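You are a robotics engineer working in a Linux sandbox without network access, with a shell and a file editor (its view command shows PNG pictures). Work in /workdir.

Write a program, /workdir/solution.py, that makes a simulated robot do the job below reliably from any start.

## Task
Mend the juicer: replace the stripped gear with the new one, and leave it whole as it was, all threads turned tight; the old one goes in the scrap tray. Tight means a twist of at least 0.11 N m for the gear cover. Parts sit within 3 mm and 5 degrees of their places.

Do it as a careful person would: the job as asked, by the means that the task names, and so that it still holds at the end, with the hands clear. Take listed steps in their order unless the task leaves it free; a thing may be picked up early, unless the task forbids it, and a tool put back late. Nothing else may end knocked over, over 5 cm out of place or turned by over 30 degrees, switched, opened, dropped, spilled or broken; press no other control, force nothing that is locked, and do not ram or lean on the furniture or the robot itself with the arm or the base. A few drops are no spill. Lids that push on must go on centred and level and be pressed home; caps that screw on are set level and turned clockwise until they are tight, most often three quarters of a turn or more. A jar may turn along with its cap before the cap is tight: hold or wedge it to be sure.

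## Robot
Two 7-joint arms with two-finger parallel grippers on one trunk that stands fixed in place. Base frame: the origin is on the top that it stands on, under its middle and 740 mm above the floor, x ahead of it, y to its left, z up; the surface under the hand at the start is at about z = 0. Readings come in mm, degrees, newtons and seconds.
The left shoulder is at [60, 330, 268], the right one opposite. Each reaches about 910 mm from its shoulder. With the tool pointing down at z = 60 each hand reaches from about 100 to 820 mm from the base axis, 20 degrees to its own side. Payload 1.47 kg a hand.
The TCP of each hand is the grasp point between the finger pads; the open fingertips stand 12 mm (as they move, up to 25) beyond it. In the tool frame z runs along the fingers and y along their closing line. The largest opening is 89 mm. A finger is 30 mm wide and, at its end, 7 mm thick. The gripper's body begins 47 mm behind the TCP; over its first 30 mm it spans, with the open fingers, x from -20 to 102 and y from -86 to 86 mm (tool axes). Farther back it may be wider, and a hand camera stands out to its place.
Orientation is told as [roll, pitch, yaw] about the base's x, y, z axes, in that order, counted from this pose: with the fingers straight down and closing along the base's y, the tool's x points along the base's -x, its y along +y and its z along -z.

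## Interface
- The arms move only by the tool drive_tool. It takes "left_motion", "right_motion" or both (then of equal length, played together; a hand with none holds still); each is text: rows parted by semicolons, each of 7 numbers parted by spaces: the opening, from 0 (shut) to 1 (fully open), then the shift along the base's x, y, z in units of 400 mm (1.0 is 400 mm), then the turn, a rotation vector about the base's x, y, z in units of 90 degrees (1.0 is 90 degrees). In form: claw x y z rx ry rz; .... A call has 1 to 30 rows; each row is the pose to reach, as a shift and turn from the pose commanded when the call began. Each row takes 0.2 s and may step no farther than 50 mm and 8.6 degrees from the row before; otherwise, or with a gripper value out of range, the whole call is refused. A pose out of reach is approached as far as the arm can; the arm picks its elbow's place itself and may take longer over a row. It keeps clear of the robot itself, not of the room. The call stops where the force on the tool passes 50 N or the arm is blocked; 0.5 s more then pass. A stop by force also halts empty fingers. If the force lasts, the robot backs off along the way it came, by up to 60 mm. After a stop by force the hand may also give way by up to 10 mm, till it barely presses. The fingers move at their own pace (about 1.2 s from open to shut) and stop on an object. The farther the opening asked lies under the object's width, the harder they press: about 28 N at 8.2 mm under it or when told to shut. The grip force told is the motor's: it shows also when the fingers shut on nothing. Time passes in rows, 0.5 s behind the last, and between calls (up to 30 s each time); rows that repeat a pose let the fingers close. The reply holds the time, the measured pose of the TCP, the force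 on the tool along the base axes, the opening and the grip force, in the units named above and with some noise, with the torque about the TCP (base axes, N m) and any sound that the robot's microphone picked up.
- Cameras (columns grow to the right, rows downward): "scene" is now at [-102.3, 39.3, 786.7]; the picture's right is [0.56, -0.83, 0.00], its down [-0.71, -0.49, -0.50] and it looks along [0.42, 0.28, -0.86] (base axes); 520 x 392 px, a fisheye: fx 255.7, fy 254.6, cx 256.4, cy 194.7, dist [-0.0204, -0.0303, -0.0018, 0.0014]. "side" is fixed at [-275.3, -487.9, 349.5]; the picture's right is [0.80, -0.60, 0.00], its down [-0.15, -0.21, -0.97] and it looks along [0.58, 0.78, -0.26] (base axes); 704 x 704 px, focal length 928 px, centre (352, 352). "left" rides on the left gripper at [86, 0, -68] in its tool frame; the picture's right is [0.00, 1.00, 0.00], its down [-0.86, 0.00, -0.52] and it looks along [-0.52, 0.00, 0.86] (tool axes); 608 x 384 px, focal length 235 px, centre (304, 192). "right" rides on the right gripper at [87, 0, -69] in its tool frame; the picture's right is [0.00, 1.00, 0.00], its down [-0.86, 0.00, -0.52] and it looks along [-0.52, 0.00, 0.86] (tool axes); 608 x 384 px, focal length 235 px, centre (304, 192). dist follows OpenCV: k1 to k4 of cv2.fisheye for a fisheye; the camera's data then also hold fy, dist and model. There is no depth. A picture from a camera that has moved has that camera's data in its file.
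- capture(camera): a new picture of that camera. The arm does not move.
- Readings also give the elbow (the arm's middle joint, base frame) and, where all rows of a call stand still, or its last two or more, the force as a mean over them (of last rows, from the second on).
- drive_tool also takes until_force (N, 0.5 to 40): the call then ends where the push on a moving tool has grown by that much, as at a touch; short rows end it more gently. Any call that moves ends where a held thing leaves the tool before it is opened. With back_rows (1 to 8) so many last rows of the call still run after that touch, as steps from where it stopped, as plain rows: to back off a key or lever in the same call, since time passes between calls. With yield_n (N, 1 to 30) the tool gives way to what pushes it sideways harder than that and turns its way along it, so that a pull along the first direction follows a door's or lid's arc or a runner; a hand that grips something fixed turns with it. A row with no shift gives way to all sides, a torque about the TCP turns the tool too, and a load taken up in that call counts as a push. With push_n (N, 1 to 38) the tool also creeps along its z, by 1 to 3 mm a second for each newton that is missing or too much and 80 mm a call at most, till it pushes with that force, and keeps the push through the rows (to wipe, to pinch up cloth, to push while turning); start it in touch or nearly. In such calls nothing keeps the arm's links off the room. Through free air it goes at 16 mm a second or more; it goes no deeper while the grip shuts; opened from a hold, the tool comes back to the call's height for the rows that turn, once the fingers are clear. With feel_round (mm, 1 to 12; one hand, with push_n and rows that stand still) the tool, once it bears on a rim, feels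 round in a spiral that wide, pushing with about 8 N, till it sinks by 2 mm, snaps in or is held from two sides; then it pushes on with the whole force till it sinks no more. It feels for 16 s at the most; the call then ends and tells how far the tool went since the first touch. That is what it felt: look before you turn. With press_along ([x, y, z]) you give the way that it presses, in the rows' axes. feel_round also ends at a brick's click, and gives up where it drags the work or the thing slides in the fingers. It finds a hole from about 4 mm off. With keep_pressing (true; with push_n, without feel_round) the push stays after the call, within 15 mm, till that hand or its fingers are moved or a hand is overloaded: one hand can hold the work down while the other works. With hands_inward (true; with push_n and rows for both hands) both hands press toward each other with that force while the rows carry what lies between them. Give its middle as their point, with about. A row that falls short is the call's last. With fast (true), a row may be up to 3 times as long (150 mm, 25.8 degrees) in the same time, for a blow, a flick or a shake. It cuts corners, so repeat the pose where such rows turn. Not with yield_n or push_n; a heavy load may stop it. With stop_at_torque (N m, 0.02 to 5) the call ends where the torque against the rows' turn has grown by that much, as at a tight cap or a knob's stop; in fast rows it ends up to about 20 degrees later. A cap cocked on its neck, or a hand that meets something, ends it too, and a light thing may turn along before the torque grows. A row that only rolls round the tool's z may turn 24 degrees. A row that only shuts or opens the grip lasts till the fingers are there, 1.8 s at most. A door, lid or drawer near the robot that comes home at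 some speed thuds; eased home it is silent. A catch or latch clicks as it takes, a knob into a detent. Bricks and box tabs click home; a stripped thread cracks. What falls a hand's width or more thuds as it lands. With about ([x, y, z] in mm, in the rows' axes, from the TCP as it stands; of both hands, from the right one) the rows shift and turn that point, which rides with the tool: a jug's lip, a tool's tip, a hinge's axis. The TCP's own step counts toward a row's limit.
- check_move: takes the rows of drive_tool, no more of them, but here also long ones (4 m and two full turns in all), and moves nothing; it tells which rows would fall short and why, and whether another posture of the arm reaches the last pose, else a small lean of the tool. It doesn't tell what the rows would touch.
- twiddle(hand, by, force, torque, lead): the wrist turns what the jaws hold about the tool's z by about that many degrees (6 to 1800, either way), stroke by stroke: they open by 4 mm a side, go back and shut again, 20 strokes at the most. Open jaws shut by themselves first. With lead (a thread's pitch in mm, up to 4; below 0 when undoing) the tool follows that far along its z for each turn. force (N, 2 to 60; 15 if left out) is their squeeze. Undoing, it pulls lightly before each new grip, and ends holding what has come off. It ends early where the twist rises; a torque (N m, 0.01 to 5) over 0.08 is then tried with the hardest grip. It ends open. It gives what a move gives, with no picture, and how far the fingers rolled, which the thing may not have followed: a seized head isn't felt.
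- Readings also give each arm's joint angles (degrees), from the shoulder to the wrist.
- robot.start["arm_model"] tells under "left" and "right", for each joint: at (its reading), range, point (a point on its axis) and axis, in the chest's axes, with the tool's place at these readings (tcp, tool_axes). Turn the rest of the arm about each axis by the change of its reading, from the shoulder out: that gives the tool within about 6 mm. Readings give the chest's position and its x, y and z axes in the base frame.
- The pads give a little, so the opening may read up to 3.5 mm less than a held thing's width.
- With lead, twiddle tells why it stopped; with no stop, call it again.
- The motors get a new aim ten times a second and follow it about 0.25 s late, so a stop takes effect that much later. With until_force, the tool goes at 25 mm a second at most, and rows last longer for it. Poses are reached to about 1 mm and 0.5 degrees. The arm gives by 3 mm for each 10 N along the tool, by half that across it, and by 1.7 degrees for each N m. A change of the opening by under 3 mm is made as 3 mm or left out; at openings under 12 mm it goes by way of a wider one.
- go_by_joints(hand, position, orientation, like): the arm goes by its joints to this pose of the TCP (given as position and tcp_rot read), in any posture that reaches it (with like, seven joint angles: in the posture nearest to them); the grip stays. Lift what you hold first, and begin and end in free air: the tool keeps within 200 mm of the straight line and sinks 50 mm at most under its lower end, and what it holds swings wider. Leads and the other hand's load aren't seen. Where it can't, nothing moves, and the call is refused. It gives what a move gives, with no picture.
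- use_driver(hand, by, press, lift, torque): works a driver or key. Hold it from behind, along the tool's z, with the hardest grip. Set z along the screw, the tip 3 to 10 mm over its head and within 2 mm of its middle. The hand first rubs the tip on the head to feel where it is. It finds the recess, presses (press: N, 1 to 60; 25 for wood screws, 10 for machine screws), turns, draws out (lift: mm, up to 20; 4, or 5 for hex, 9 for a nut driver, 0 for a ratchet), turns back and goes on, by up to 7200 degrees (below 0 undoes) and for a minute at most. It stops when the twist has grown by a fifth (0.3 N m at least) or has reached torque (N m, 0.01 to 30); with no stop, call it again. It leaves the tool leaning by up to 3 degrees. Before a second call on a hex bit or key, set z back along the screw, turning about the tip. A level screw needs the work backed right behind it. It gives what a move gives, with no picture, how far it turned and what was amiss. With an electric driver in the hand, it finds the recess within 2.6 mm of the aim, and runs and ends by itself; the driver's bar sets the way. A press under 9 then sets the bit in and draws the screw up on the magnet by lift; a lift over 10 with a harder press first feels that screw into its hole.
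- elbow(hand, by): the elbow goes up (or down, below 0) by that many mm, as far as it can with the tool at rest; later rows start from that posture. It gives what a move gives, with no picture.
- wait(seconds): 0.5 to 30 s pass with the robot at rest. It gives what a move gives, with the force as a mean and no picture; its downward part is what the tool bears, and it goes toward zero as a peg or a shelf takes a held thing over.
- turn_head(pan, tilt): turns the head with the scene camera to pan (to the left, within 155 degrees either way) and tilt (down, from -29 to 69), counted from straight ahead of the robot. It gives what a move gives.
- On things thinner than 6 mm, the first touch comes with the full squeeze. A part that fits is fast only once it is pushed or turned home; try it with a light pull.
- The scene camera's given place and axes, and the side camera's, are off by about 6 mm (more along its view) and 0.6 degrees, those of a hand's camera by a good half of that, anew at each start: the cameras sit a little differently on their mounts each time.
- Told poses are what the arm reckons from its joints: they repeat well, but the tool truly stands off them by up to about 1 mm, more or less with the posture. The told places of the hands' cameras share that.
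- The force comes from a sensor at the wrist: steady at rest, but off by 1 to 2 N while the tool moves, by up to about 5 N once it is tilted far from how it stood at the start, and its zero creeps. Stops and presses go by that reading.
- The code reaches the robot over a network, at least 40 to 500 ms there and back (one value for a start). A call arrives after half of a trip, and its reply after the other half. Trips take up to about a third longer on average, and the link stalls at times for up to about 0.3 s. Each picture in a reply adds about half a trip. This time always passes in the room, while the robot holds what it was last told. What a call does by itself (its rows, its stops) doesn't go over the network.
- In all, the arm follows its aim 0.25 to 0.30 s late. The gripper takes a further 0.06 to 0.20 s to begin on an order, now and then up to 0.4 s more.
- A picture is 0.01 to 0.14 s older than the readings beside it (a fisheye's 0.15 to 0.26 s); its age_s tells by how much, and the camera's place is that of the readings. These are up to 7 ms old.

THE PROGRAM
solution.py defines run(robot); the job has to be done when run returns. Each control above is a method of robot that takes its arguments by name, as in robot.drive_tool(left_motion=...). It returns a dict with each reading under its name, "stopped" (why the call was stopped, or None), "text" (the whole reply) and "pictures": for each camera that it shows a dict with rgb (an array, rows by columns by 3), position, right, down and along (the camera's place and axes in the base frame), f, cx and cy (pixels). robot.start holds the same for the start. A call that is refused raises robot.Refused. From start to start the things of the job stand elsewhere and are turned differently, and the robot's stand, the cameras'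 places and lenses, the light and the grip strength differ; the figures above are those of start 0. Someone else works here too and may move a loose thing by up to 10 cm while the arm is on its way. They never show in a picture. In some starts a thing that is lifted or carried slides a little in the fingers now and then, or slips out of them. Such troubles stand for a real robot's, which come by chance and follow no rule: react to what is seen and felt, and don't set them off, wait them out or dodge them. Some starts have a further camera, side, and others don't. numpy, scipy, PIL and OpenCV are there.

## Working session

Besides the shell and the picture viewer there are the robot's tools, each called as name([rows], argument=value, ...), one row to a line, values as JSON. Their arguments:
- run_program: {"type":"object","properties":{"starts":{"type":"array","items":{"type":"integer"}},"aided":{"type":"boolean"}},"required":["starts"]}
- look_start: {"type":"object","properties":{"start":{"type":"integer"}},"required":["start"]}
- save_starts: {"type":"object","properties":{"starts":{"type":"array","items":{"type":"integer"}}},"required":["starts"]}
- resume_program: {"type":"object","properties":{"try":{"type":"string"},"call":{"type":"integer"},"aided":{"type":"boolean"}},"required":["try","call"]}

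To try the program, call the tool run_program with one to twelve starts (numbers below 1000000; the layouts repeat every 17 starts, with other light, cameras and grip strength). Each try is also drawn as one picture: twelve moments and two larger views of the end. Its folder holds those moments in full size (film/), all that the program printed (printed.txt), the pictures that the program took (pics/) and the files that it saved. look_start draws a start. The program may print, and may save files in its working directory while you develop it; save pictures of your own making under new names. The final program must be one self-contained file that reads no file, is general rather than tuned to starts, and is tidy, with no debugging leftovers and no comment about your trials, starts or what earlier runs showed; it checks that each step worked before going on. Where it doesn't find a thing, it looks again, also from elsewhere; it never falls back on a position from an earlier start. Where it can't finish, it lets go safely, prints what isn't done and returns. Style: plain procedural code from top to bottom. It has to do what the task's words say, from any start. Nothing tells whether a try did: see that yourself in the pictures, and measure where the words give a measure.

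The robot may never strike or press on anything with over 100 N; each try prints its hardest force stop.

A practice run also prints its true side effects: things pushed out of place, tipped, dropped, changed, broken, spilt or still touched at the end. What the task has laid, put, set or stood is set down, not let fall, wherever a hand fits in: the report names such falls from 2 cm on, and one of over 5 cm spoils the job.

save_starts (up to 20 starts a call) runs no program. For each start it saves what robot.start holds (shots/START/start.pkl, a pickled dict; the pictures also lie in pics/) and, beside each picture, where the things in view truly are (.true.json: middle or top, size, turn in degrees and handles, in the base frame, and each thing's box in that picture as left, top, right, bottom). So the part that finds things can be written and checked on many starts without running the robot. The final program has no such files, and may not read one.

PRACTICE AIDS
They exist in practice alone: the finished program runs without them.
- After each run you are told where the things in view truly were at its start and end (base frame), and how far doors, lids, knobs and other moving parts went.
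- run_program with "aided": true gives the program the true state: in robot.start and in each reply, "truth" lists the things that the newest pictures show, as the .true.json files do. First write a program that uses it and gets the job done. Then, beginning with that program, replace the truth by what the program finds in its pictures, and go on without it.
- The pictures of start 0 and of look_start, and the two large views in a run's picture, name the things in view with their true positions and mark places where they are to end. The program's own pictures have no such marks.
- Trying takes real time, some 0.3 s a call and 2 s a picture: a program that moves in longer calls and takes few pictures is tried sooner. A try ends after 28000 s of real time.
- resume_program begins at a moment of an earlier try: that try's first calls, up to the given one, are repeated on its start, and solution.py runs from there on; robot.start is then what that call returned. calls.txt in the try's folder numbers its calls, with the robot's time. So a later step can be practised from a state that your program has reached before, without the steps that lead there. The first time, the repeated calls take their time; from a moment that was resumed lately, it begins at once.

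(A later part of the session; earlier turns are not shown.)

```bash
cd /workdir && cat src/30_room.py
```

```text
# ---------------------------------------------------------------- free space

def carve(view):
    """Nothing stands in a line of sight that ends on bare table: that bounds the height of things under it."""
    bare = cv2.morphologyEx(view['is']['table'] * view['clear'], cv2.MORPH_OPEN, np.ones((3, 3), np.uint8))
    pieces, _ = ndimage.label(bare)
    bare = bare * (np.bincount(pieces.ravel())[pieces] > 400)
    for z in LEVELS[:-1]:
        if z < view['at'][2] - 20:
            free = sample(bare, project(view, ROOM['grid'] + [0, 0, z])) > 0.99
            ROOM['top'][free] = np.minimum(ROOM['top'][free], z)
    ROOM.pop('gaps', None)


def signed_distance(free):
    inside, outside = (cv2.distanceTransform(side.astype(np.uint8), cv2.DIST_L2, 5) for side in (free, ~free))
    return np.clip(inside - outside, -200, 200) * CELL


def room_gaps():
    """For each level, the distance to things that may be taller; last, the distance to the table's edge."""
    if 'gaps' not in ROOM:
        top = ROOM['top']
        pieces, count = ndimage.label(top == 0)
        large = np.flatnonzero(np.bincount(pieces.ravel())[1:] * CELL ** 2 > 15000) + 1
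        table = np.zeros(top.shape, np.uint8)
        if len(large):
            corners = np.argwhere(np.isin(pieces, large))[:, ::-1].astype(np.int32)
            cv2.fillConvexPoly(table, cv2.convexHull(corners), 1)
        table, known = table > 0, np.zeros(top.shape, bool)
        for place, radius in ROOM['known']:
            known |= apart(ROOM['grid'], place) < radius
        layers = [((top == 0) | known) & table] + [(top <= z) | known | ~table for z in LEVELS[1:]] + [table]
        ROOM['gaps'] = np.array([signed_distance(layer) for layer in layers])
    return ROOM['gaps']


def gap_at(layer, points):
    cells = np.round((points[..., :2] - ROOM['grid'][0, 0, :2]) / CELL).astype(int).clip(0, len(ROOM['grid']) - 1)
    return room_gaps()[layer, cells[..., 0], cells[..., 1]]


def clearance(points, ignore=()):
    """The level distance from points to the nearest thing that may reach up to them."""
    gap = gap_at(np.searchsorted(LEVELS, points[..., 2], 'right').clip(1, len(LEVELS)) - 1, points)
    posts = [(place, PARTS[name]['radius'], place[2] + PARTS[name]['height'] + 10)
             for name, place in PLACES.items() if name not in ignore and name != HELD.get('name')]
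    if 'handle' in JOB and 'jug' in PLACES and 'jug' not in ignore and HELD.get('name') != 'jug':
        posts += [(PLACES['jug'] + out * heading(JOB['handle']), 16, PLACES['jug'][2] + 60)
                  for out in (HANDLE_GRIP, -SPOUT)]
    pan = heading(NOW['head pan, tilt'][0])
    posts += [(np.zeros(3), 50, 75), (55 * pan, 32, 110), (-75 * pan, 40, 110), (-15 * pan, 35, np.inf)]
    posts += [(shoulder, 70, np.inf) for shoulder in SHOULDER.values()]
    for place, radius, top in posts:
        gap = np.where(points[..., 2] < top, np.minimum(gap, apart(points, place) - radius), gap)
    return gap


def tool_points(places, yaws, points):
    """Where points given in tool axes lie with the hand at these poses."""
    x, y, z = (np.array(points, float) @ orientation(0, AIM[NOW['hand']]['pitch'], 0).T).T
    cos, sin = np.cos(np.radians(yaws))[..., None], np.sin(np.radians(yaws))[..., None]
    return places[..., None, :] + np.stack(np.broadcast_arrays(x * cos - y * sin, x * sin + y * cos, z), -1)


def hand_discs(places, yaws, opening):
    """The underside of the hand, and of what it holds, at these poses: middles of level discs, and radii."""
    discs = [(0, 0, -47, 50), (55, 0, -47, 25), (82, 0, -47, 25), (0, 0, -150, 50), (0, 0, -250, 50)]
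    for side in (-1, 1):
        discs += [(0, side * (opening / 2 + 3), fingertip(opening), 17), (0, side * (opening / 2 + 24), -15, 20)]
    if HELD:
        discs.append((*HELD['foot'], PARTS[HELD['name']]['radius']))
    if HELD.get('name') == 'jug':
        discs.append((*HELD['foot'] + [np.sign(HELD['foot'][0]) * SPOUT, 0, -30], 16))
    discs = np.array(discs, float)
    return tool_points(places, yaws, discs[:, :3]), discs[:, 3]


def hand_clearance(places, yaws, opening, ignore=()):
    middles, radii = hand_discs(places, yaws, opening)
    return (clearance(middles, ignore) - radii).min(-1)


def pose_cost(places, yaws, opening, ignore=()):
    """How unfit these poses are: near things or the other arm, over the table's edge, far round or far out."""
    hand = NOW['hand']
    middles, radii = hand_discs(places, yaws, opening)
    near = np.maximum(25 - hand_clearance(places, yaws, opening, ignore), 0)
    over = np.maximum(20 - (gap_at(-1, middles) - radii).min(-1), 0)
    body = tool_points(places, yaws, [(0, -86, -60), (0, 86, -60), (102, 0, -60), (0, 0, -250)])
    cramped = np.maximum(150 - apart(body, SHOULDER[other_hand()]), 0).sum(-1)
    twist = abs(wrist_angle(hand, places, yaws))
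    stretch = np.maximum(places[:, 2] - highest_reach(hand, body[:, 3]), 0)
    costs = near + near ** 2 / 10 + 0.4 * over + 0.5 * cramped + twist / 30 + np.maximum(twist - 140, 0) + 5 * stretch
    for pitch, place, yaw in AIM[hand]['beyond reach']:
        costs += 500 * (pitch == AIM[hand]['pitch']) * (apart(places, place) < 60) * (abs(wrap(yaws - yaw)) < 25)
    return np.where(near < 60, costs, np.inf)


def highest_reach(hand, place):
    return 21 + np.sqrt(np.maximum(640 ** 2 - (apart(place, SHOULDER[hand]) - 76) ** 2, 0))


def route(place, yaw, opening):
    """Stops that lead to a pose over the things between. A held part is carried no higher than need be."""
    hand = NOW['hand']
    here, yaw_here = AIM[hand]['place'], AIM[hand]['yaw']
    yaw = unwound(hand, place, yaw)
    legs = int(np.clip(np.ceil(max(apart(here, place) / 32, abs(yaw - yaw_here) / 22)), 1, 10))
    line, yaws = np.linspace(here, place, 4 * legs + 1), np.linspace(yaw_here, yaw, 4 * legs + 1)
    lowest = min(here[2], place[2])
    heights = np.arange(lowest, max(lowest, min(highest_reach(hand, line).min(), 380)) + 1, 8)
    ways = np.array([line * [1, 1, 0] + [0, 0, z] for z in heights])
    gaps = hand_clearance(ways, yaws, max(opening, AIM[hand]['opening']))
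    needed = heights[np.argmax(gaps >= np.minimum(gaps.max(0) - 2, 14), axis=0)]
    needed = ndimage.maximum_filter1d(needed, 9)[::4]
    if not HELD:
        needed = np.maximum(needed, line[::4, 2])
    needed = np.minimum(np.maximum.accumulate(needed), np.maximum.accumulate(needed[::-1])[::-1])
    needed[[0, -1]] = np.maximum(needed[[0, -1]], line[[0, -1], 2])
    return [(at_height(stop, z), turn) for stop, z, turn in zip(line[::4], needed, yaws[::4])] + [(place, yaw)]


def hand_opening():
    return PARTS[HELD['name']]['width'] if HELD else AIM[NOW['hand']]['opening']


def note_beyond_reach(place, yaw):
    aim = AIM[NOW['hand']]
    aim['beyond reach'].append((aim['pitch'], place, yaw))


def travel(place, yaw, opening=None):
    """Brings the working hand to a pose, over whatever lies between."""
    stopped = drive(route(place, yaw, hand_opening() if opening is None else opening), opening)
    if stopped == 'out of reach':
        note_beyond_reach(place, yaw)
    if stopped:
        raise Trouble('the hand was stopped on its way: ' + stopped)


def turning_cost(yaws, liked):
    turns = abs(wrap(yaws - liked))
    return turns / 25 + 3 * (turns > 1)


def choose_pose(options, over, opening, ignore=(), extra_cost=0.0):
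    """The best of these (place, yaw) that the arm can come down to from that height, or None."""
    places, yaws = (np.array(column, float) for column in zip(*options))
    costs = pose_cost(places, yaws, opening, ignore) + extra_cost
    for _ in range(6):
        best = np.argmin(costs)
        if not np.isfinite(costs[best]):
            break
        stops = route(at_height(places[best], over or places[best][2]), yaws[best], opening)
        if first_refused(stops + [(places[best], stops[-1][1])], opening) is None:
            return places[best], yaws[best]
        costs[(apart(places, places[best]) < 60) & (abs(wrap(yaws - yaws[best])) < 25)] = np.inf
    return None


def draw_back():
    """Draws the hand into open space before the arm's shoulder: first straight, then turning."""
    hand = NOW['hand']
    aim = AIM[hand]
    middle = (aim['place'] + SHOULDER[hand] + 420 * heading(INWARD[hand] * 40)) / 2
    middle = at_height(middle, max(hand_height(), 280))
    if apart(aim['place'], SHOULDER[other_hand()]) < 220:
        away = 70 * heading(bearing(SHOULDER[other_hand()], aim['place']))
        drive([(aim['place'] + away + [0, 0, 40], aim['yaw'])])
    drive(route(middle, aim['yaw'], hand_opening()))
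    drive([(aim['place'], unwound(hand, middle, bearing(SHOULDER[hand], middle) + 180))])


def clear_the_way(place):
    """Turns the head's foot away from a place near it, and draws the hand back."""
    draw_back()
    side = bearing(np.zeros(3), place)
    if apart(place, np.zeros(3)) < 220 and abs(wrap(side - NOW['head pan, tilt'][0])) < 65:
        order('turn_head', pan=float(side - np.sign(side) * 75), tilt=60.0)


def lean_to(pitch):
    if AIM[NOW['hand']]['pitch'] != pitch:
        draw_back()
        set_pitch(pitch)


def reach_pose(options, over, opening, ignore=(), extra_cost=0.0):
    """Like choose_pose, but makes room if there is no way at first."""
    pose = choose_pose(options, over, opening, ignore, extra_cost)
    if pose is None:
        clear_the_way(options[0][0])
        pose = choose_pose(options, over, opening, ignore, extra_cost)
    if pose is None:
        note_beyond_reach(*options[0])
        raise Trouble('the hand cannot get there')
    return pose


def hand_place(foot, yaw):
    """Where the TCP has to be for the held part's foot to be at this place."""
    return foot - orientation(0, AIM[NOW['hand']]['pitch'], yaw) @ HELD['foot']


def free_spots(name):
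    """Poses that set the held part down on bare table, and what speaks against each."""
    hand, part = NOW['hand'], PARTS[name]
    feet = ROOM['grid'][::3, ::3].reshape(-1, 3)
    room = clearance(feet) - part['radius']
    for other, space in (('base', 85), ('new gear', 55), ('old gear', 55), ('tray', 75)):
        if other in PLACES and other != name:
            room = np.minimum(room, apart(feet, PLACES[other]) - space - part['radius'])
    hands = SHOULDER if name in SMALL_GEARS or hand != JOB['main hand'] else [hand]
    reach = np.array([apart(feet, SHOULDER[each]) for each in hands])
    feet, room = (column[(room > 6) & (reach > 260).all(0) & (reach < 640).all(0) & (feet[:, 0] > 60)]
                  for column in (feet, room))
    if not len(feet):
        raise Trouble('no bare table in reach for the ' + name)
    here = AIM[hand]['place']
    shares = np.linspace(0.15, 1, 18)[:, None]
    way = clearance(at_height(here, 190) + (feet - at_height(here, 0))[:, None] * shares, list(PLACES)).min(1)
    costs = (1.5 * np.maximum(30 - room, 0) + apart(feet, PLACES['base']) / 12
             + 0.6 * np.maximum(part['radius'] + 45 - way, 0) + 0.2 * np.maximum(130 - gap_at(-1, feet), 0))
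    options, extra = [], []
    for i in np.argsort(costs)[:250]:
        for yaw in AIM[hand]['yaw'] + np.arange(-150, 181, 30):
            place = hand_place(feet[i], yaw)
            if 250 < apart(place, SHOULDER[hand]) < 640:
                options.append((place + [0, 0, 0.5], yaw))
                extra.append(costs[i] + abs(wrap(yaw - AIM[hand]['yaw'])) / 20)
    return options, np.array(extra)


def other_hand():
    return 'left' if NOW['hand'] == 'right' else 'right'


def park(hand):
    """Lifts an arm high to its own side and turns its shoulder's housing away from the work."""
    working, NOW['hand'] = NOW.get('hand'), hand
    outward = -INWARD[hand] * bearing(SHOULDER[hand], AIM[hand]['place'])
    high = at_height(SHOULDER[hand] + 340 * heading(-INWARD[hand] * outward), 580)
    aim = AIM[hand]
    drive([(at_height(aim['place'], max(aim['place'][2], min(380, highest_reach(hand, aim['place'])))), aim['yaw']),
           (high, aim['yaw'])], pace=45)
    swings = np.arange(outward, 76, 5)
    tips = np.array([SHOULDER[hand] + 350 * heading(-INWARD[hand] * swing) for swing in swings]).reshape(-1, 3)
    outward = max(swings[(gap_at(-1, tips) > 90) | (swings < 15)], default=outward)
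    wrist = np.clip(NOW[hand + '_joint angles'][6], -160, 160)
    go_to_posture(hand, [-150, 5, min(150 - outward, 170), 52, 0, 128, wrist])
    NOW['hand'] = working


def change_hands():
    """Parks the working arm and brings the other one out."""
    lean_to(0.0)
    park(NOW['hand'])
    hand = NOW['hand'] = other_hand()
    joints = NOW[hand + '_joint angles']
    go_to_posture(hand, [joints[0] + joints[2], -8, 0, 62, 0, 127, joints[6]])
    front = at_height(SHOULDER[hand] + 400 * heading(INWARD[hand] * 30), 380)
    yaw = unwound(hand, front, bearing(SHOULDER[hand], front) + 180)
    drive([(at_height(front, 540), yaw), (front, yaw)], pace=45)
```

```bash
cd /workdir && cat src/50_job.py
```

```text
# ---------------------------------------------------------------- picking up and setting down

def over_handle():
    """Brings the hand over the jug's handle, in line with it. Gives the pose for the grip."""
    hand, opening = NOW['hand'], PARTS['jug']['opening']
    lean_to(0.0)
    for _ in range(3):
        foot, handle, over = PLACES['jug'], JOB['handle'], look_height('jug')
        place = at_height(foot + HANDLE_GRIP * heading(handle), grip_height('jug'))
        _, yaw = reach_pose([(place, handle), (place, handle + 180)], over, opening, pile_of('jug'), np.array([0, 15]))
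        inside = abs(wrap(yaw - handle)) < 90
        travel(at_height(foot + (50 if inside else 10) * heading(handle), over), yaw, opening)
        view = look()
        seen = recognise(view, 'jug', foot)
        direction = None if seen is None else handle_direction(view, seen)
        if direction is None:
            break
        note_place('jug', seen)
        JOB['handle'] = direction
        if abs(wrap(direction - handle)) < 8 and apart(seen, foot) < 20:
            return (at_height(seen + HANDLE_GRIP * heading(direction), place[2]),
                    AIM[hand]['yaw'] + wrap(direction - handle))
    raise Trouble('the handle of the jug is not where it was')


def note_pin(view, gear):
    """Notes where the open base stands and, if the gear sits on the pin, which way that lies from its axis."""
    base = recognise(view, 'base', at_height(PLACES[gear] - PIN_RADIUS * heading(JOB['pin']), 0))
    if base is None:
        raise Trouble('the open base is not made out')
    PLACES['base'] = base
    if abs(apart(base, PLACES[gear]) - PIN_RADIUS) < 2.5:
        JOB['pin'] = bearing(base, PLACES[gear])
    else:
        BUILT.remove(gear)


def grip(name):
    """Finds a part, comes down round it and shuts the fingers on it."""
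    hand, opening = NOW['hand'], PARTS[name]['opening']
    if name == 'jug':
        place, yaw = over_handle()
    else:
        view = examine(name)
        place, yaw = at_height(PLACES[name], grip_height(name)), AIM[hand]['yaw']
        if name == 'old gear' and name in BUILT:
            note_pin(view, name)
    over = AIM[hand]['place'][2]
    above = min(top_of(pile_of(name)) + fingertip(opening) + 6, over)
    drive([(at_height(place, over), yaw), (at_height(place, above), yaw)], opening)
    stopped = feel_down(place[2] - 3, 2.0, 2.5) if name in SMALL_GEARS else feel_down(place[2], 5.0, 4.0)
    if stopped == 'out of reach':
        note_beyond_reach(place, yaw)
    if bool(stopped) != (name in SMALL_GEARS) or hand_height() > place[2] + 3.5:
        raise Trouble('the fingers did not come down round the ' + name)
    shut_on(name)


def holding(name):
    return abs(NOW[NOW['hand'] + '_width'] - PARTS[name]['width']) < 3.5


def shut_on(name):
    set_fingers(0)
    if not holding(name):
        raise Trouble('the fingers did not shut on the ' + name)
    place, turn = tool_pose(NOW['hand'])
    HELD.update(name=name, foot=(PLACES[name] - place) @ turn * [1, 0, 1])


def check_hold():
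    if not holding(HELD['name']):
        raise Trouble('the %s left the fingers' % HELD['name'])


def lift():
    """Draws the held part straight up, off whatever it sits on."""
    name, foot = HELD['name'], held_foot()
    if name in BUILT:
        BUILT.remove(name)
    clear = top_of(BUILT) if apart(foot, PLACES['base']) < 70 else 0
    stopped = set_height(hand_height() + max(clear + 18 - foot[2], 14), pace=5.0, until_force=9.0, settle=0)
    check_hold()
    if stopped:
        raise Trouble('the %s does not come up: %s' % (name, stopped))


def let_go(foot_z):
    """Opens the fingers round the part where it stands, and draws them up off it."""
    name = HELD['name']
    PLACES[name] = at_height(held_foot(), foot_z)
    if name == 'jug':
        JOB['handle'] = bearing(PLACES[name], AIM[NOW['hand']]['place'])
    set_fingers(PARTS[name]['opening'])
    HELD.clear()
    set_height(look_height(name), pace=20.0)


def set_down(place, yaw, floor):
    """Carries the held part to a pose at which it stands on a level floor, and leaves it there."""
    name = HELD['name']
    travel(place + [0, 0, 22], yaw)
    check_hold()
    touched = feel_down(place[2] - 8)
    check_hold()
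    if not touched or hand_height() > place[2] + 16 and not HELD.get('hangs low'):
        HELD['hangs low'] = True
        ROOM['top'][apart(ROOM['grid'], held_foot()) < PARTS[name]['radius']] = LEVELS[2]
        ROOM.pop('gaps', None)
        raise Trouble('the %s did not come to stand' % name)
    let_go(floor)


def put_aside():
    options, costs = free_spots(HELD['name'])
    set_down(*reach_pose(options, options[0][0][2] + 60, hand_opening(), (), costs), 0.0)


def put_in_tray():
    """Carries the held gear to the tray, makes sure of where that stands and sets the gear down in its middle."""
    liked = AIM[NOW['hand']]['yaw']
    yaws = liked + np.arange(0, 360, 15)
    for _ in range(3):
        floor = at_height(PLACES['tray'], TRAY_FLOOR)
        place, yaw = reach_pose([(hand_place(floor, yaw), yaw) for yaw in yaws], 170, hand_opening(), ['tray'],
                                turning_cost(yaws, liked))
        travel(at_height(place + 25 * heading(yaw), 170), yaw)
        check_hold()
        found = sightings(look(), 'tray', 0, floor, 160)
        PLACES['tray'] = found[0][1] if found and found[0][0] > 0.57 else search('tray', 0, [look('scene')])
        if apart(PLACES['tray'], floor) < 30:
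            set_down(hand_place(at_height(PLACES['tray'], TRAY_FLOOR), yaw), yaw, TRAY_FLOOR)
            return
    raise Trouble('the tray does not stay in its place')


# ---------------------------------------------------------------- the cover's thread

def stroke_range():
    """The yaws between which the hand can turn over the cover: the best stretch, about half a turn at the most."""
    hand, opening = NOW['hand'], PARTS['cover']['opening']
    place, yaw = AIM[hand]['place'], AIM[hand]['yaw']
    ends = []
    for way in (-1, 1):
        turns = way * np.arange(15, 200, 15)
        turns = turns[abs(wrist_angle(hand, place, yaw) - turns) < 168]
        refused = first_refused([(place, yaw)] + [(place, yaw + turn) for turn in turns], opening)
        turns = np.r_[0, turns][:None if refused is None else max(refused - 1, 1)]
        gaps = hand_clearance(np.tile(place, (len(turns), 1)), yaw + turns, opening, BUILT)
        narrow = np.flatnonzero(gaps < min(8, gaps[0] - 2))
        ends.append(turns[narrow[0] - 1] if len(narrow) else turns[-1])
    middle = np.clip(wrist_angle(hand, place, yaw), ends[0], ends[1])
    start = max(ends[0], min(middle - 97.5, ends[1] - 195))
    end = min(ends[1], start + 195)
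    if end - start < 30:
        raise Trouble('there is no room to turn the cover')
    return yaw + start, yaw + end


def cover_height():
    """Where the cover's foot stands on its thread."""
    return PARTS['cover']['seat'] + THREAD_LEAD * np.clip(JOB['undone'], 0, THREAD_TURN) / 360


def regrip_cover(yaw):
    """Opens the fingers, turns the hand to this yaw and shuts them on the cover's knob again, centred."""
    hand = NOW['hand']
    note_place('cover', at_height(held_foot(), cover_height()))
    set_fingers(PARTS['cover']['opening'])
    HELD.clear()
    height = COVER_GRIP + 0.5 + 0.4 * (cover_height() - PARTS['cover']['seat'])
    set_height(height, settle=0)
    if drive([(AIM[hand]['place'], yaw)], turn_pace=22.0):
        raise Trouble('the hand cannot turn over the cover')
    share, foot = fit_part(look(), PARTS['cover']['shape'], PLACES['cover'], 6.0, 2.0)
    if share < 0.5:
        raise Trouble('the cover is not under the hand')
    note_place('cover', foot)
    drive([(at_height(foot, height), yaw)])
    JOB['no twist'] = NOW[hand + '_moment'][2]
    shut_on('cover')


def turn_cover(by, **options):
    """Turns the gripped cover (above 0 undoes it) and follows its thread. Gives why it stopped short, or None."""
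    aim = AIM[NOW['hand']]
    yaw = aim['yaw']
    rise = 0 if 'push_n' in options else THREAD_LEAD * by / 360
    stopped = drive([(aim['place'] + [0, 0, rise], yaw + by)], **options)
    JOB['undone'] += aim['yaw'] - yaw
    check_hold()
    return stopped


def unscrew():
    """Turns the gripped cover back, stroke by stroke, till a light pull takes it off."""
    hand = NOW['hand']
    start, end = stroke_range()
    while JOB['undone'] < THREAD_TURN + 400:
        if JOB['undone'] >= THREAD_TURN:
            height = AIM[hand]['place'][2]
            if not set_height(height + 6, pace=1.0, until_force=6.0) and NOW[hand + '_force'][2] > -3:
                return
            set_height(height)
        turn = max(THREAD_TURN + 25 - JOB['undone'], 30)
        if end - AIM[hand]['yaw'] < min(turn, 0.8 * (end - start)):
            regrip_cover(start)
        stopped = turn_cover(min(end - AIM[hand]['yaw'], turn), stop_at_torque=0.8)
        if stopped:
            raise Trouble('the cover does not turn: ' + stopped)
    raise Trouble('the cover does not come off')


def screw_tight():
    """Turns the gripped cover down its thread, at last in small steps with the twist read at rest, till it is tight."""
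    hand = NOW['hand']
    start, end = stroke_range()
    regrip_cover(end)
    twists, stiff = [], False
    while JOB['undone'] > -400:
        room = AIM[hand]['yaw'] - start
        if room < (3 if twists else 20):
            regrip_cover(end)
        elif JOB['undone'] > 75 and not stiff:
            push = dict(push_n=3.0, settle=0) if JOB['undone'] > THREAD_TURN - 60 else {}
            stiff = turn_cover(-min(room, 120 if push else JOB['undone'] - 60), stop_at_torque=0.2, **push)
        else:
            turn_cover(-2.5 if stiff or twists else -6.0, settle=2)
            twist = NOW[hand + '_moment'][2] - JOB['no twist']
            stiff = twist > 0.04
            twists += [twist] if twist > TIGHT else []
            if sum(each > TIGHT + 0.04 for each in twists) > 2 or len(twists) > 7:
                if JOB['undone'] > 150:
                    raise Trouble('the cover jams on its thread')
                JOB['undone'], JOB['twist'] = 0.0, sorted(twists)[-2]
                return
    raise Trouble('the cover does not get tight')


# ---------------------------------------------------------------- building up

def widest_on_top():
    """The uppermost wide part of the juicer: the one by which it is found."""
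    return next(name for name in ('jug', 'cover', 'base') if name in BUILT)


def seat_of(name):
    """Where a part's foot belongs."""
    axis = PLACES[widest_on_top()]
    if name in SMALL_GEARS:
        axis = axis + PIN_RADIUS * heading(JOB['pin'])
    return at_height(axis, cover_height() if name == 'cover' else PARTS[name]['seat'])


def look_at_seat(yaw, over):
    """With a part in the hand, makes sure of where the juicer stands and how it is turned."""
    top = widest_on_top()
    for _ in range(3):
        foot = PLACES[top]
        travel(at_height(foot + 60 * heading(yaw), max(over, look_height(top))), yaw)
        check_hold()
        view = look()
        seen = recognise(view, top, foot)
        if seen is None:
            break
        note_place(top, seen)
        if apart(seen, foot) < 15:
            pin = pin_direction(view, seen) if top == 'base' else None
            if pin is not None and abs(wrap(pin - JOB['pin'])) > 2:
                JOB['pin'] = pin
            return
    raise Trouble('the juicer is not where it was')


def bring_to_seat():
    """Carries the held part to the juicer and lowers it home over its pin or shaft."""
    hand, name = NOW['hand'], HELD['name']
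    over = top_of(BUILT) + 20 + HELD['foot'][2]
    liked = JOB['pin'] + (0 if HELD['foot'][0] > 0 else 180) if name == 'jug' else ROOM['yaws']['base']
    yaws = liked + np.arange(0, 1 if name == 'jug' else 360, 15)
    _, yaw = reach_pose([(hand_place(seat_of(name), yaw), yaw) for yaw in yaws], over, hand_opening(), BUILT,
                        turning_cost(yaws, liked))
    if name != 'jug':
        look_at_seat(yaw, over)
    place = hand_place(seat_of(name), yaw)
    travel(at_height(place, over), yaw)
    check_hold()
    home = place[2] + PARTS[name]['slack']
    touched = feel_down(place[2] - 6)
    for remedy in ('push', 'feel', 'push', 'feel'):
        check_hold()
        if not touched or hand_height() < home:
            break
        if remedy == 'push':
            set_height(hand_height(), push_n=8.0, settle=5)
        else:
            set_height(hand_height(), feel_round=3.0, push_n=6.0)
        set_height(hand_height() + 1.5)
        touched = NOW[hand + '_force'][2] > 3 or feel_down(place[2] - 6)
    check_hold()
    if not touched or hand_height() > home:
        raise Trouble('the %s does not go home' % name)
    PLACES[name] = seat_of(name)
    BUILT.append(name)
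    note_place(name, at_height(held_foot(), PLACES[name][2]))


def fitted(name):
    """Whether a part is on the juicer as it has to be in the end."""
    if name == 'cover':
        return name in BUILT and JOB['undone'] == 0 and JOB['twist'] >= TIGHT
    if name == 'jug':
        return name in BUILT and abs(wrap(JOB['handle'] - JOB['pin'])) < 3.5
    return name in BUILT


# ---------------------------------------------------------------- mishaps

def check_part(name):
    """Looks at a part from close by and notes whether it sits on the juicer or lies in the tray."""
    view = examine(name)
    if name == 'old gear':
        JOB['scrapped'] = colour_share(view, 'red', PLACES[name] + ring(22, 0)) > 0.6
    if name in SMALL_GEARS and name in BUILT:
        note_pin(view, name)
    if name == 'jug':
        direction = handle_direction(view, PLACES[name])
        if direction is None and 'handle' not in JOB:
            find_handle()
        elif direction is not None:
            JOB['handle'] = direction


def find_again(name, near):
    """Looks for a part that is not where it was thought to be: on the juicer, in the tray or on the table."""
    hand = NOW['hand']
    if name in BUILT:
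        return
    heights = [0.0]
    if apart(near, PLACES['base']) < 130:
        heights.append(seat_of(name)[2])
    set_height(min(330, highest_reach(hand, AIM[hand]['place'])))
    foot = recognise(look(), name, near, 220, heights)
    if foot is None:
        foot = search(name, 0, [look('scene')])
    PLACES[name] = foot
    if foot[2] > 40 and apart(foot, seat_of(name)) < 5:
        BUILT.append(name)
    if name == 'jug':
        JOB.pop('handle', None)


def free_the_hand():
    """Sets down what the hand still holds, or opens it where the part is fast, and draws it up."""
    hand = NOW['hand']
    if HELD and holding(HELD['name']):
        name = HELD['name']
        if name == 'cover' and name in BUILT:
            let_go(cover_height())
        else:
            lift()
            put_aside()
        return
    opening = PARTS[HELD['name']]['opening'] if HELD else max(AIM[hand]['opening'], NOW[hand + '_width'] + 8)
    if HELD:
        PLACES[HELD['name']] = at_height(held_foot(), 0)
    HELD.clear()
    set_fingers(opening)
    set_height(max(hand_height(), min(260, highest_reach(hand, AIM[hand]['place']))), pace=20.0)


def recover(name):
    """After a mishap with a part: frees the hand, and finds the part and the juicer again."""
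    free_the_hand()
    find_again(name, PLACES[name])
    check_part(name)
    if name not in BUILT and NOW['hand'] == JOB['main hand']:
        examine(widest_on_top())


# ---------------------------------------------------------------- the job

def awkwardness(hand, place):
    reach = apart(place, SHOULDER[hand])
    return max(320 - reach, 0) + 4 * max(reach - 645, 0) + abs(reach - 480) / 50


def can_fetch(hand, name):
    return 180 < apart(PLACES[name], SHOULDER[hand]) < (690 if name in ('tray', 'jug') else 770)


def find_juicer(views):
    """Finds the juicer, picks the hand for the job, parks the other one and measures the juicer from close by."""
    juicer = search('jug', PARTS['jug']['seat'], views)
    for name in BUILT:
        PLACES[name] = at_height(juicer, PARTS[name]['seat'])
    ROOM['known'] = [(juicer, 85)]
    ROOM.pop('gaps', None)
    main = min(SHOULDER, key=lambda hand: awkwardness(hand, juicer))
    if 'main hand' not in JOB:
        NOW['hand'] = main
        park(other_hand())
    elif main != NOW['hand']:
        change_hands()
    JOB['main hand'] = main
    views[:] = [look('scene')]
    calibrate('jug')
    for name in BUILT:
        PLACES[name] = at_height(PLACES['jug'], PARTS[name]['seat'])
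    views.append(find_handle())
    JOB['pin'] = JOB['handle']
    PLACES['old gear'] = seat_of('old gear')


def find_loose(name, views):
    PLACES[name] = search(name, 0, views)
    ROOM['known'].append((PLACES[name], PARTS[name]['radius'] + 12))
    ROOM.pop('gaps', None)


def insist(step, *arguments):
    """Does a step that changes nothing on the table, up to three times over."""
    for _ in range(2):
        try:
            return step(*arguments)
        except Trouble:
            pass
    return step(*arguments)


def survey(robot):
    """Finds the juicer, the new gear and the tray."""
    views = [make_view(robot.start['pictures'][camera], camera) for camera in ('scene', 'left', 'right')]
    for view in views:
        carve(view)
    NOW['hand'] = min(SHOULDER, key=lambda hand: abs(AIM[hand]['place'][1]))
    insist(find_juicer, views)
    for name in ('new gear', 'tray'):
        insist(find_loose, name, views)


def next_move():
    """The part to handle next and where it has to go; None when the job is done."""
    if 'new gear' not in BUILT and not can_fetch(JOB['main hand'], 'new gear'):
        return 'new gear', 'table'
    if 'old gear' in BUILT[:-1]:
        return BUILT[-1], 'table'
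    if not JOB['scrapped']:
        return 'old gear', 'tray'
    return next(((name, 'base') for name in ASSEMBLY if not fitted(name)), None)


def pick_hand(name, goal):
    """Sets that hand to work which can fetch the part and, if possible, bring it to its goal."""
    able = [hand for hand in SHOULDER if can_fetch(hand, name)]
    if not able:
        raise Trouble('neither hand reaches the ' + name)
    if NOW['hand'] != max(able, key=lambda hand: (goal == 'tray' and can_fetch(hand, goal), hand == JOB['main hand'])):
        change_hands()
    if not MOUNT[NOW['hand']].any():
        calibrate(name)


def move(name, goal):
    """Brings a part to the table, the tray or the base, and checks that it is there."""
    pick_hand(name, goal)
    grip(name)
    on_thread = name == 'cover' and name in BUILT
    if on_thread and (goal == 'table' or JOB['undone'] > 150):
        unscrew()
        on_thread = False
    if not on_thread:
        lift()
        upright = not AIM[NOW['hand']]['pitch']
        if upright and goal == 'base' and NOW['hand'] == JOB['main hand']:
            bring_to_seat()
        elif upright and goal == 'tray' and can_fetch(NOW['hand'], 'tray'):
            put_in_tray()
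        else:
            put_aside()
    if name == 'cover' and HELD:
        JOB['undone'] = min(JOB['undone'], THREAD_TURN)
        screw_tight()
    if HELD:
        let_go(PARTS[name]['seat'])
    check_part(name)


def mend(robot):
    survey(robot)
    mishaps = 0
    while next_move():
        name, goal = next_move()
        try:
            move(name, goal)
            continue
        except Trouble as trouble:
            failure = trouble
        while failure:
            mishaps += 1
            if mishaps > 12:
                raise failure
            try:
                failure = recover(name)
            except Trouble as trouble:
                failure = trouble


def run(robot):
    for table in (NOW, AIM, ROOM, PLACES, HELD, JOB):
        table.clear()
    NOW.update(robot.start, robot=robot)
    MOUNT.update({camera: np.zeros(6) for camera in ('scene', 'left', 'right')})
    for hand in SHOULDER:
        place, turn = tool_pose(hand)
        AIM[hand] = dict(place=place, turn=turn, pitch=0.0, yaw=NOW[hand + '_tcp_rot'][2], opening=FULL_OPENING)
        AIM[hand]['beyond reach'] = []
    grid = plane((250, 0), 800, CELL, 0)
    ROOM.update(grid=grid, top=np.full(grid.shape[:2], float(LEVELS[-1])), known=[], yaws={}, misses=[],
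                lookouts=0)
    BUILT[:] = ['base', 'old gear', 'drive gear', 'cover', 'jug', 'cone']
    JOB.update(undone=0.0, twist=0.0, scrapped=False)
    try:
        mend(robot)
        print('Done; the cover took a twist of %.2f N m.' % JOB['twist'])
    except Trouble as trouble:
        print('Not done:', trouble)
    free_the_hand()
```

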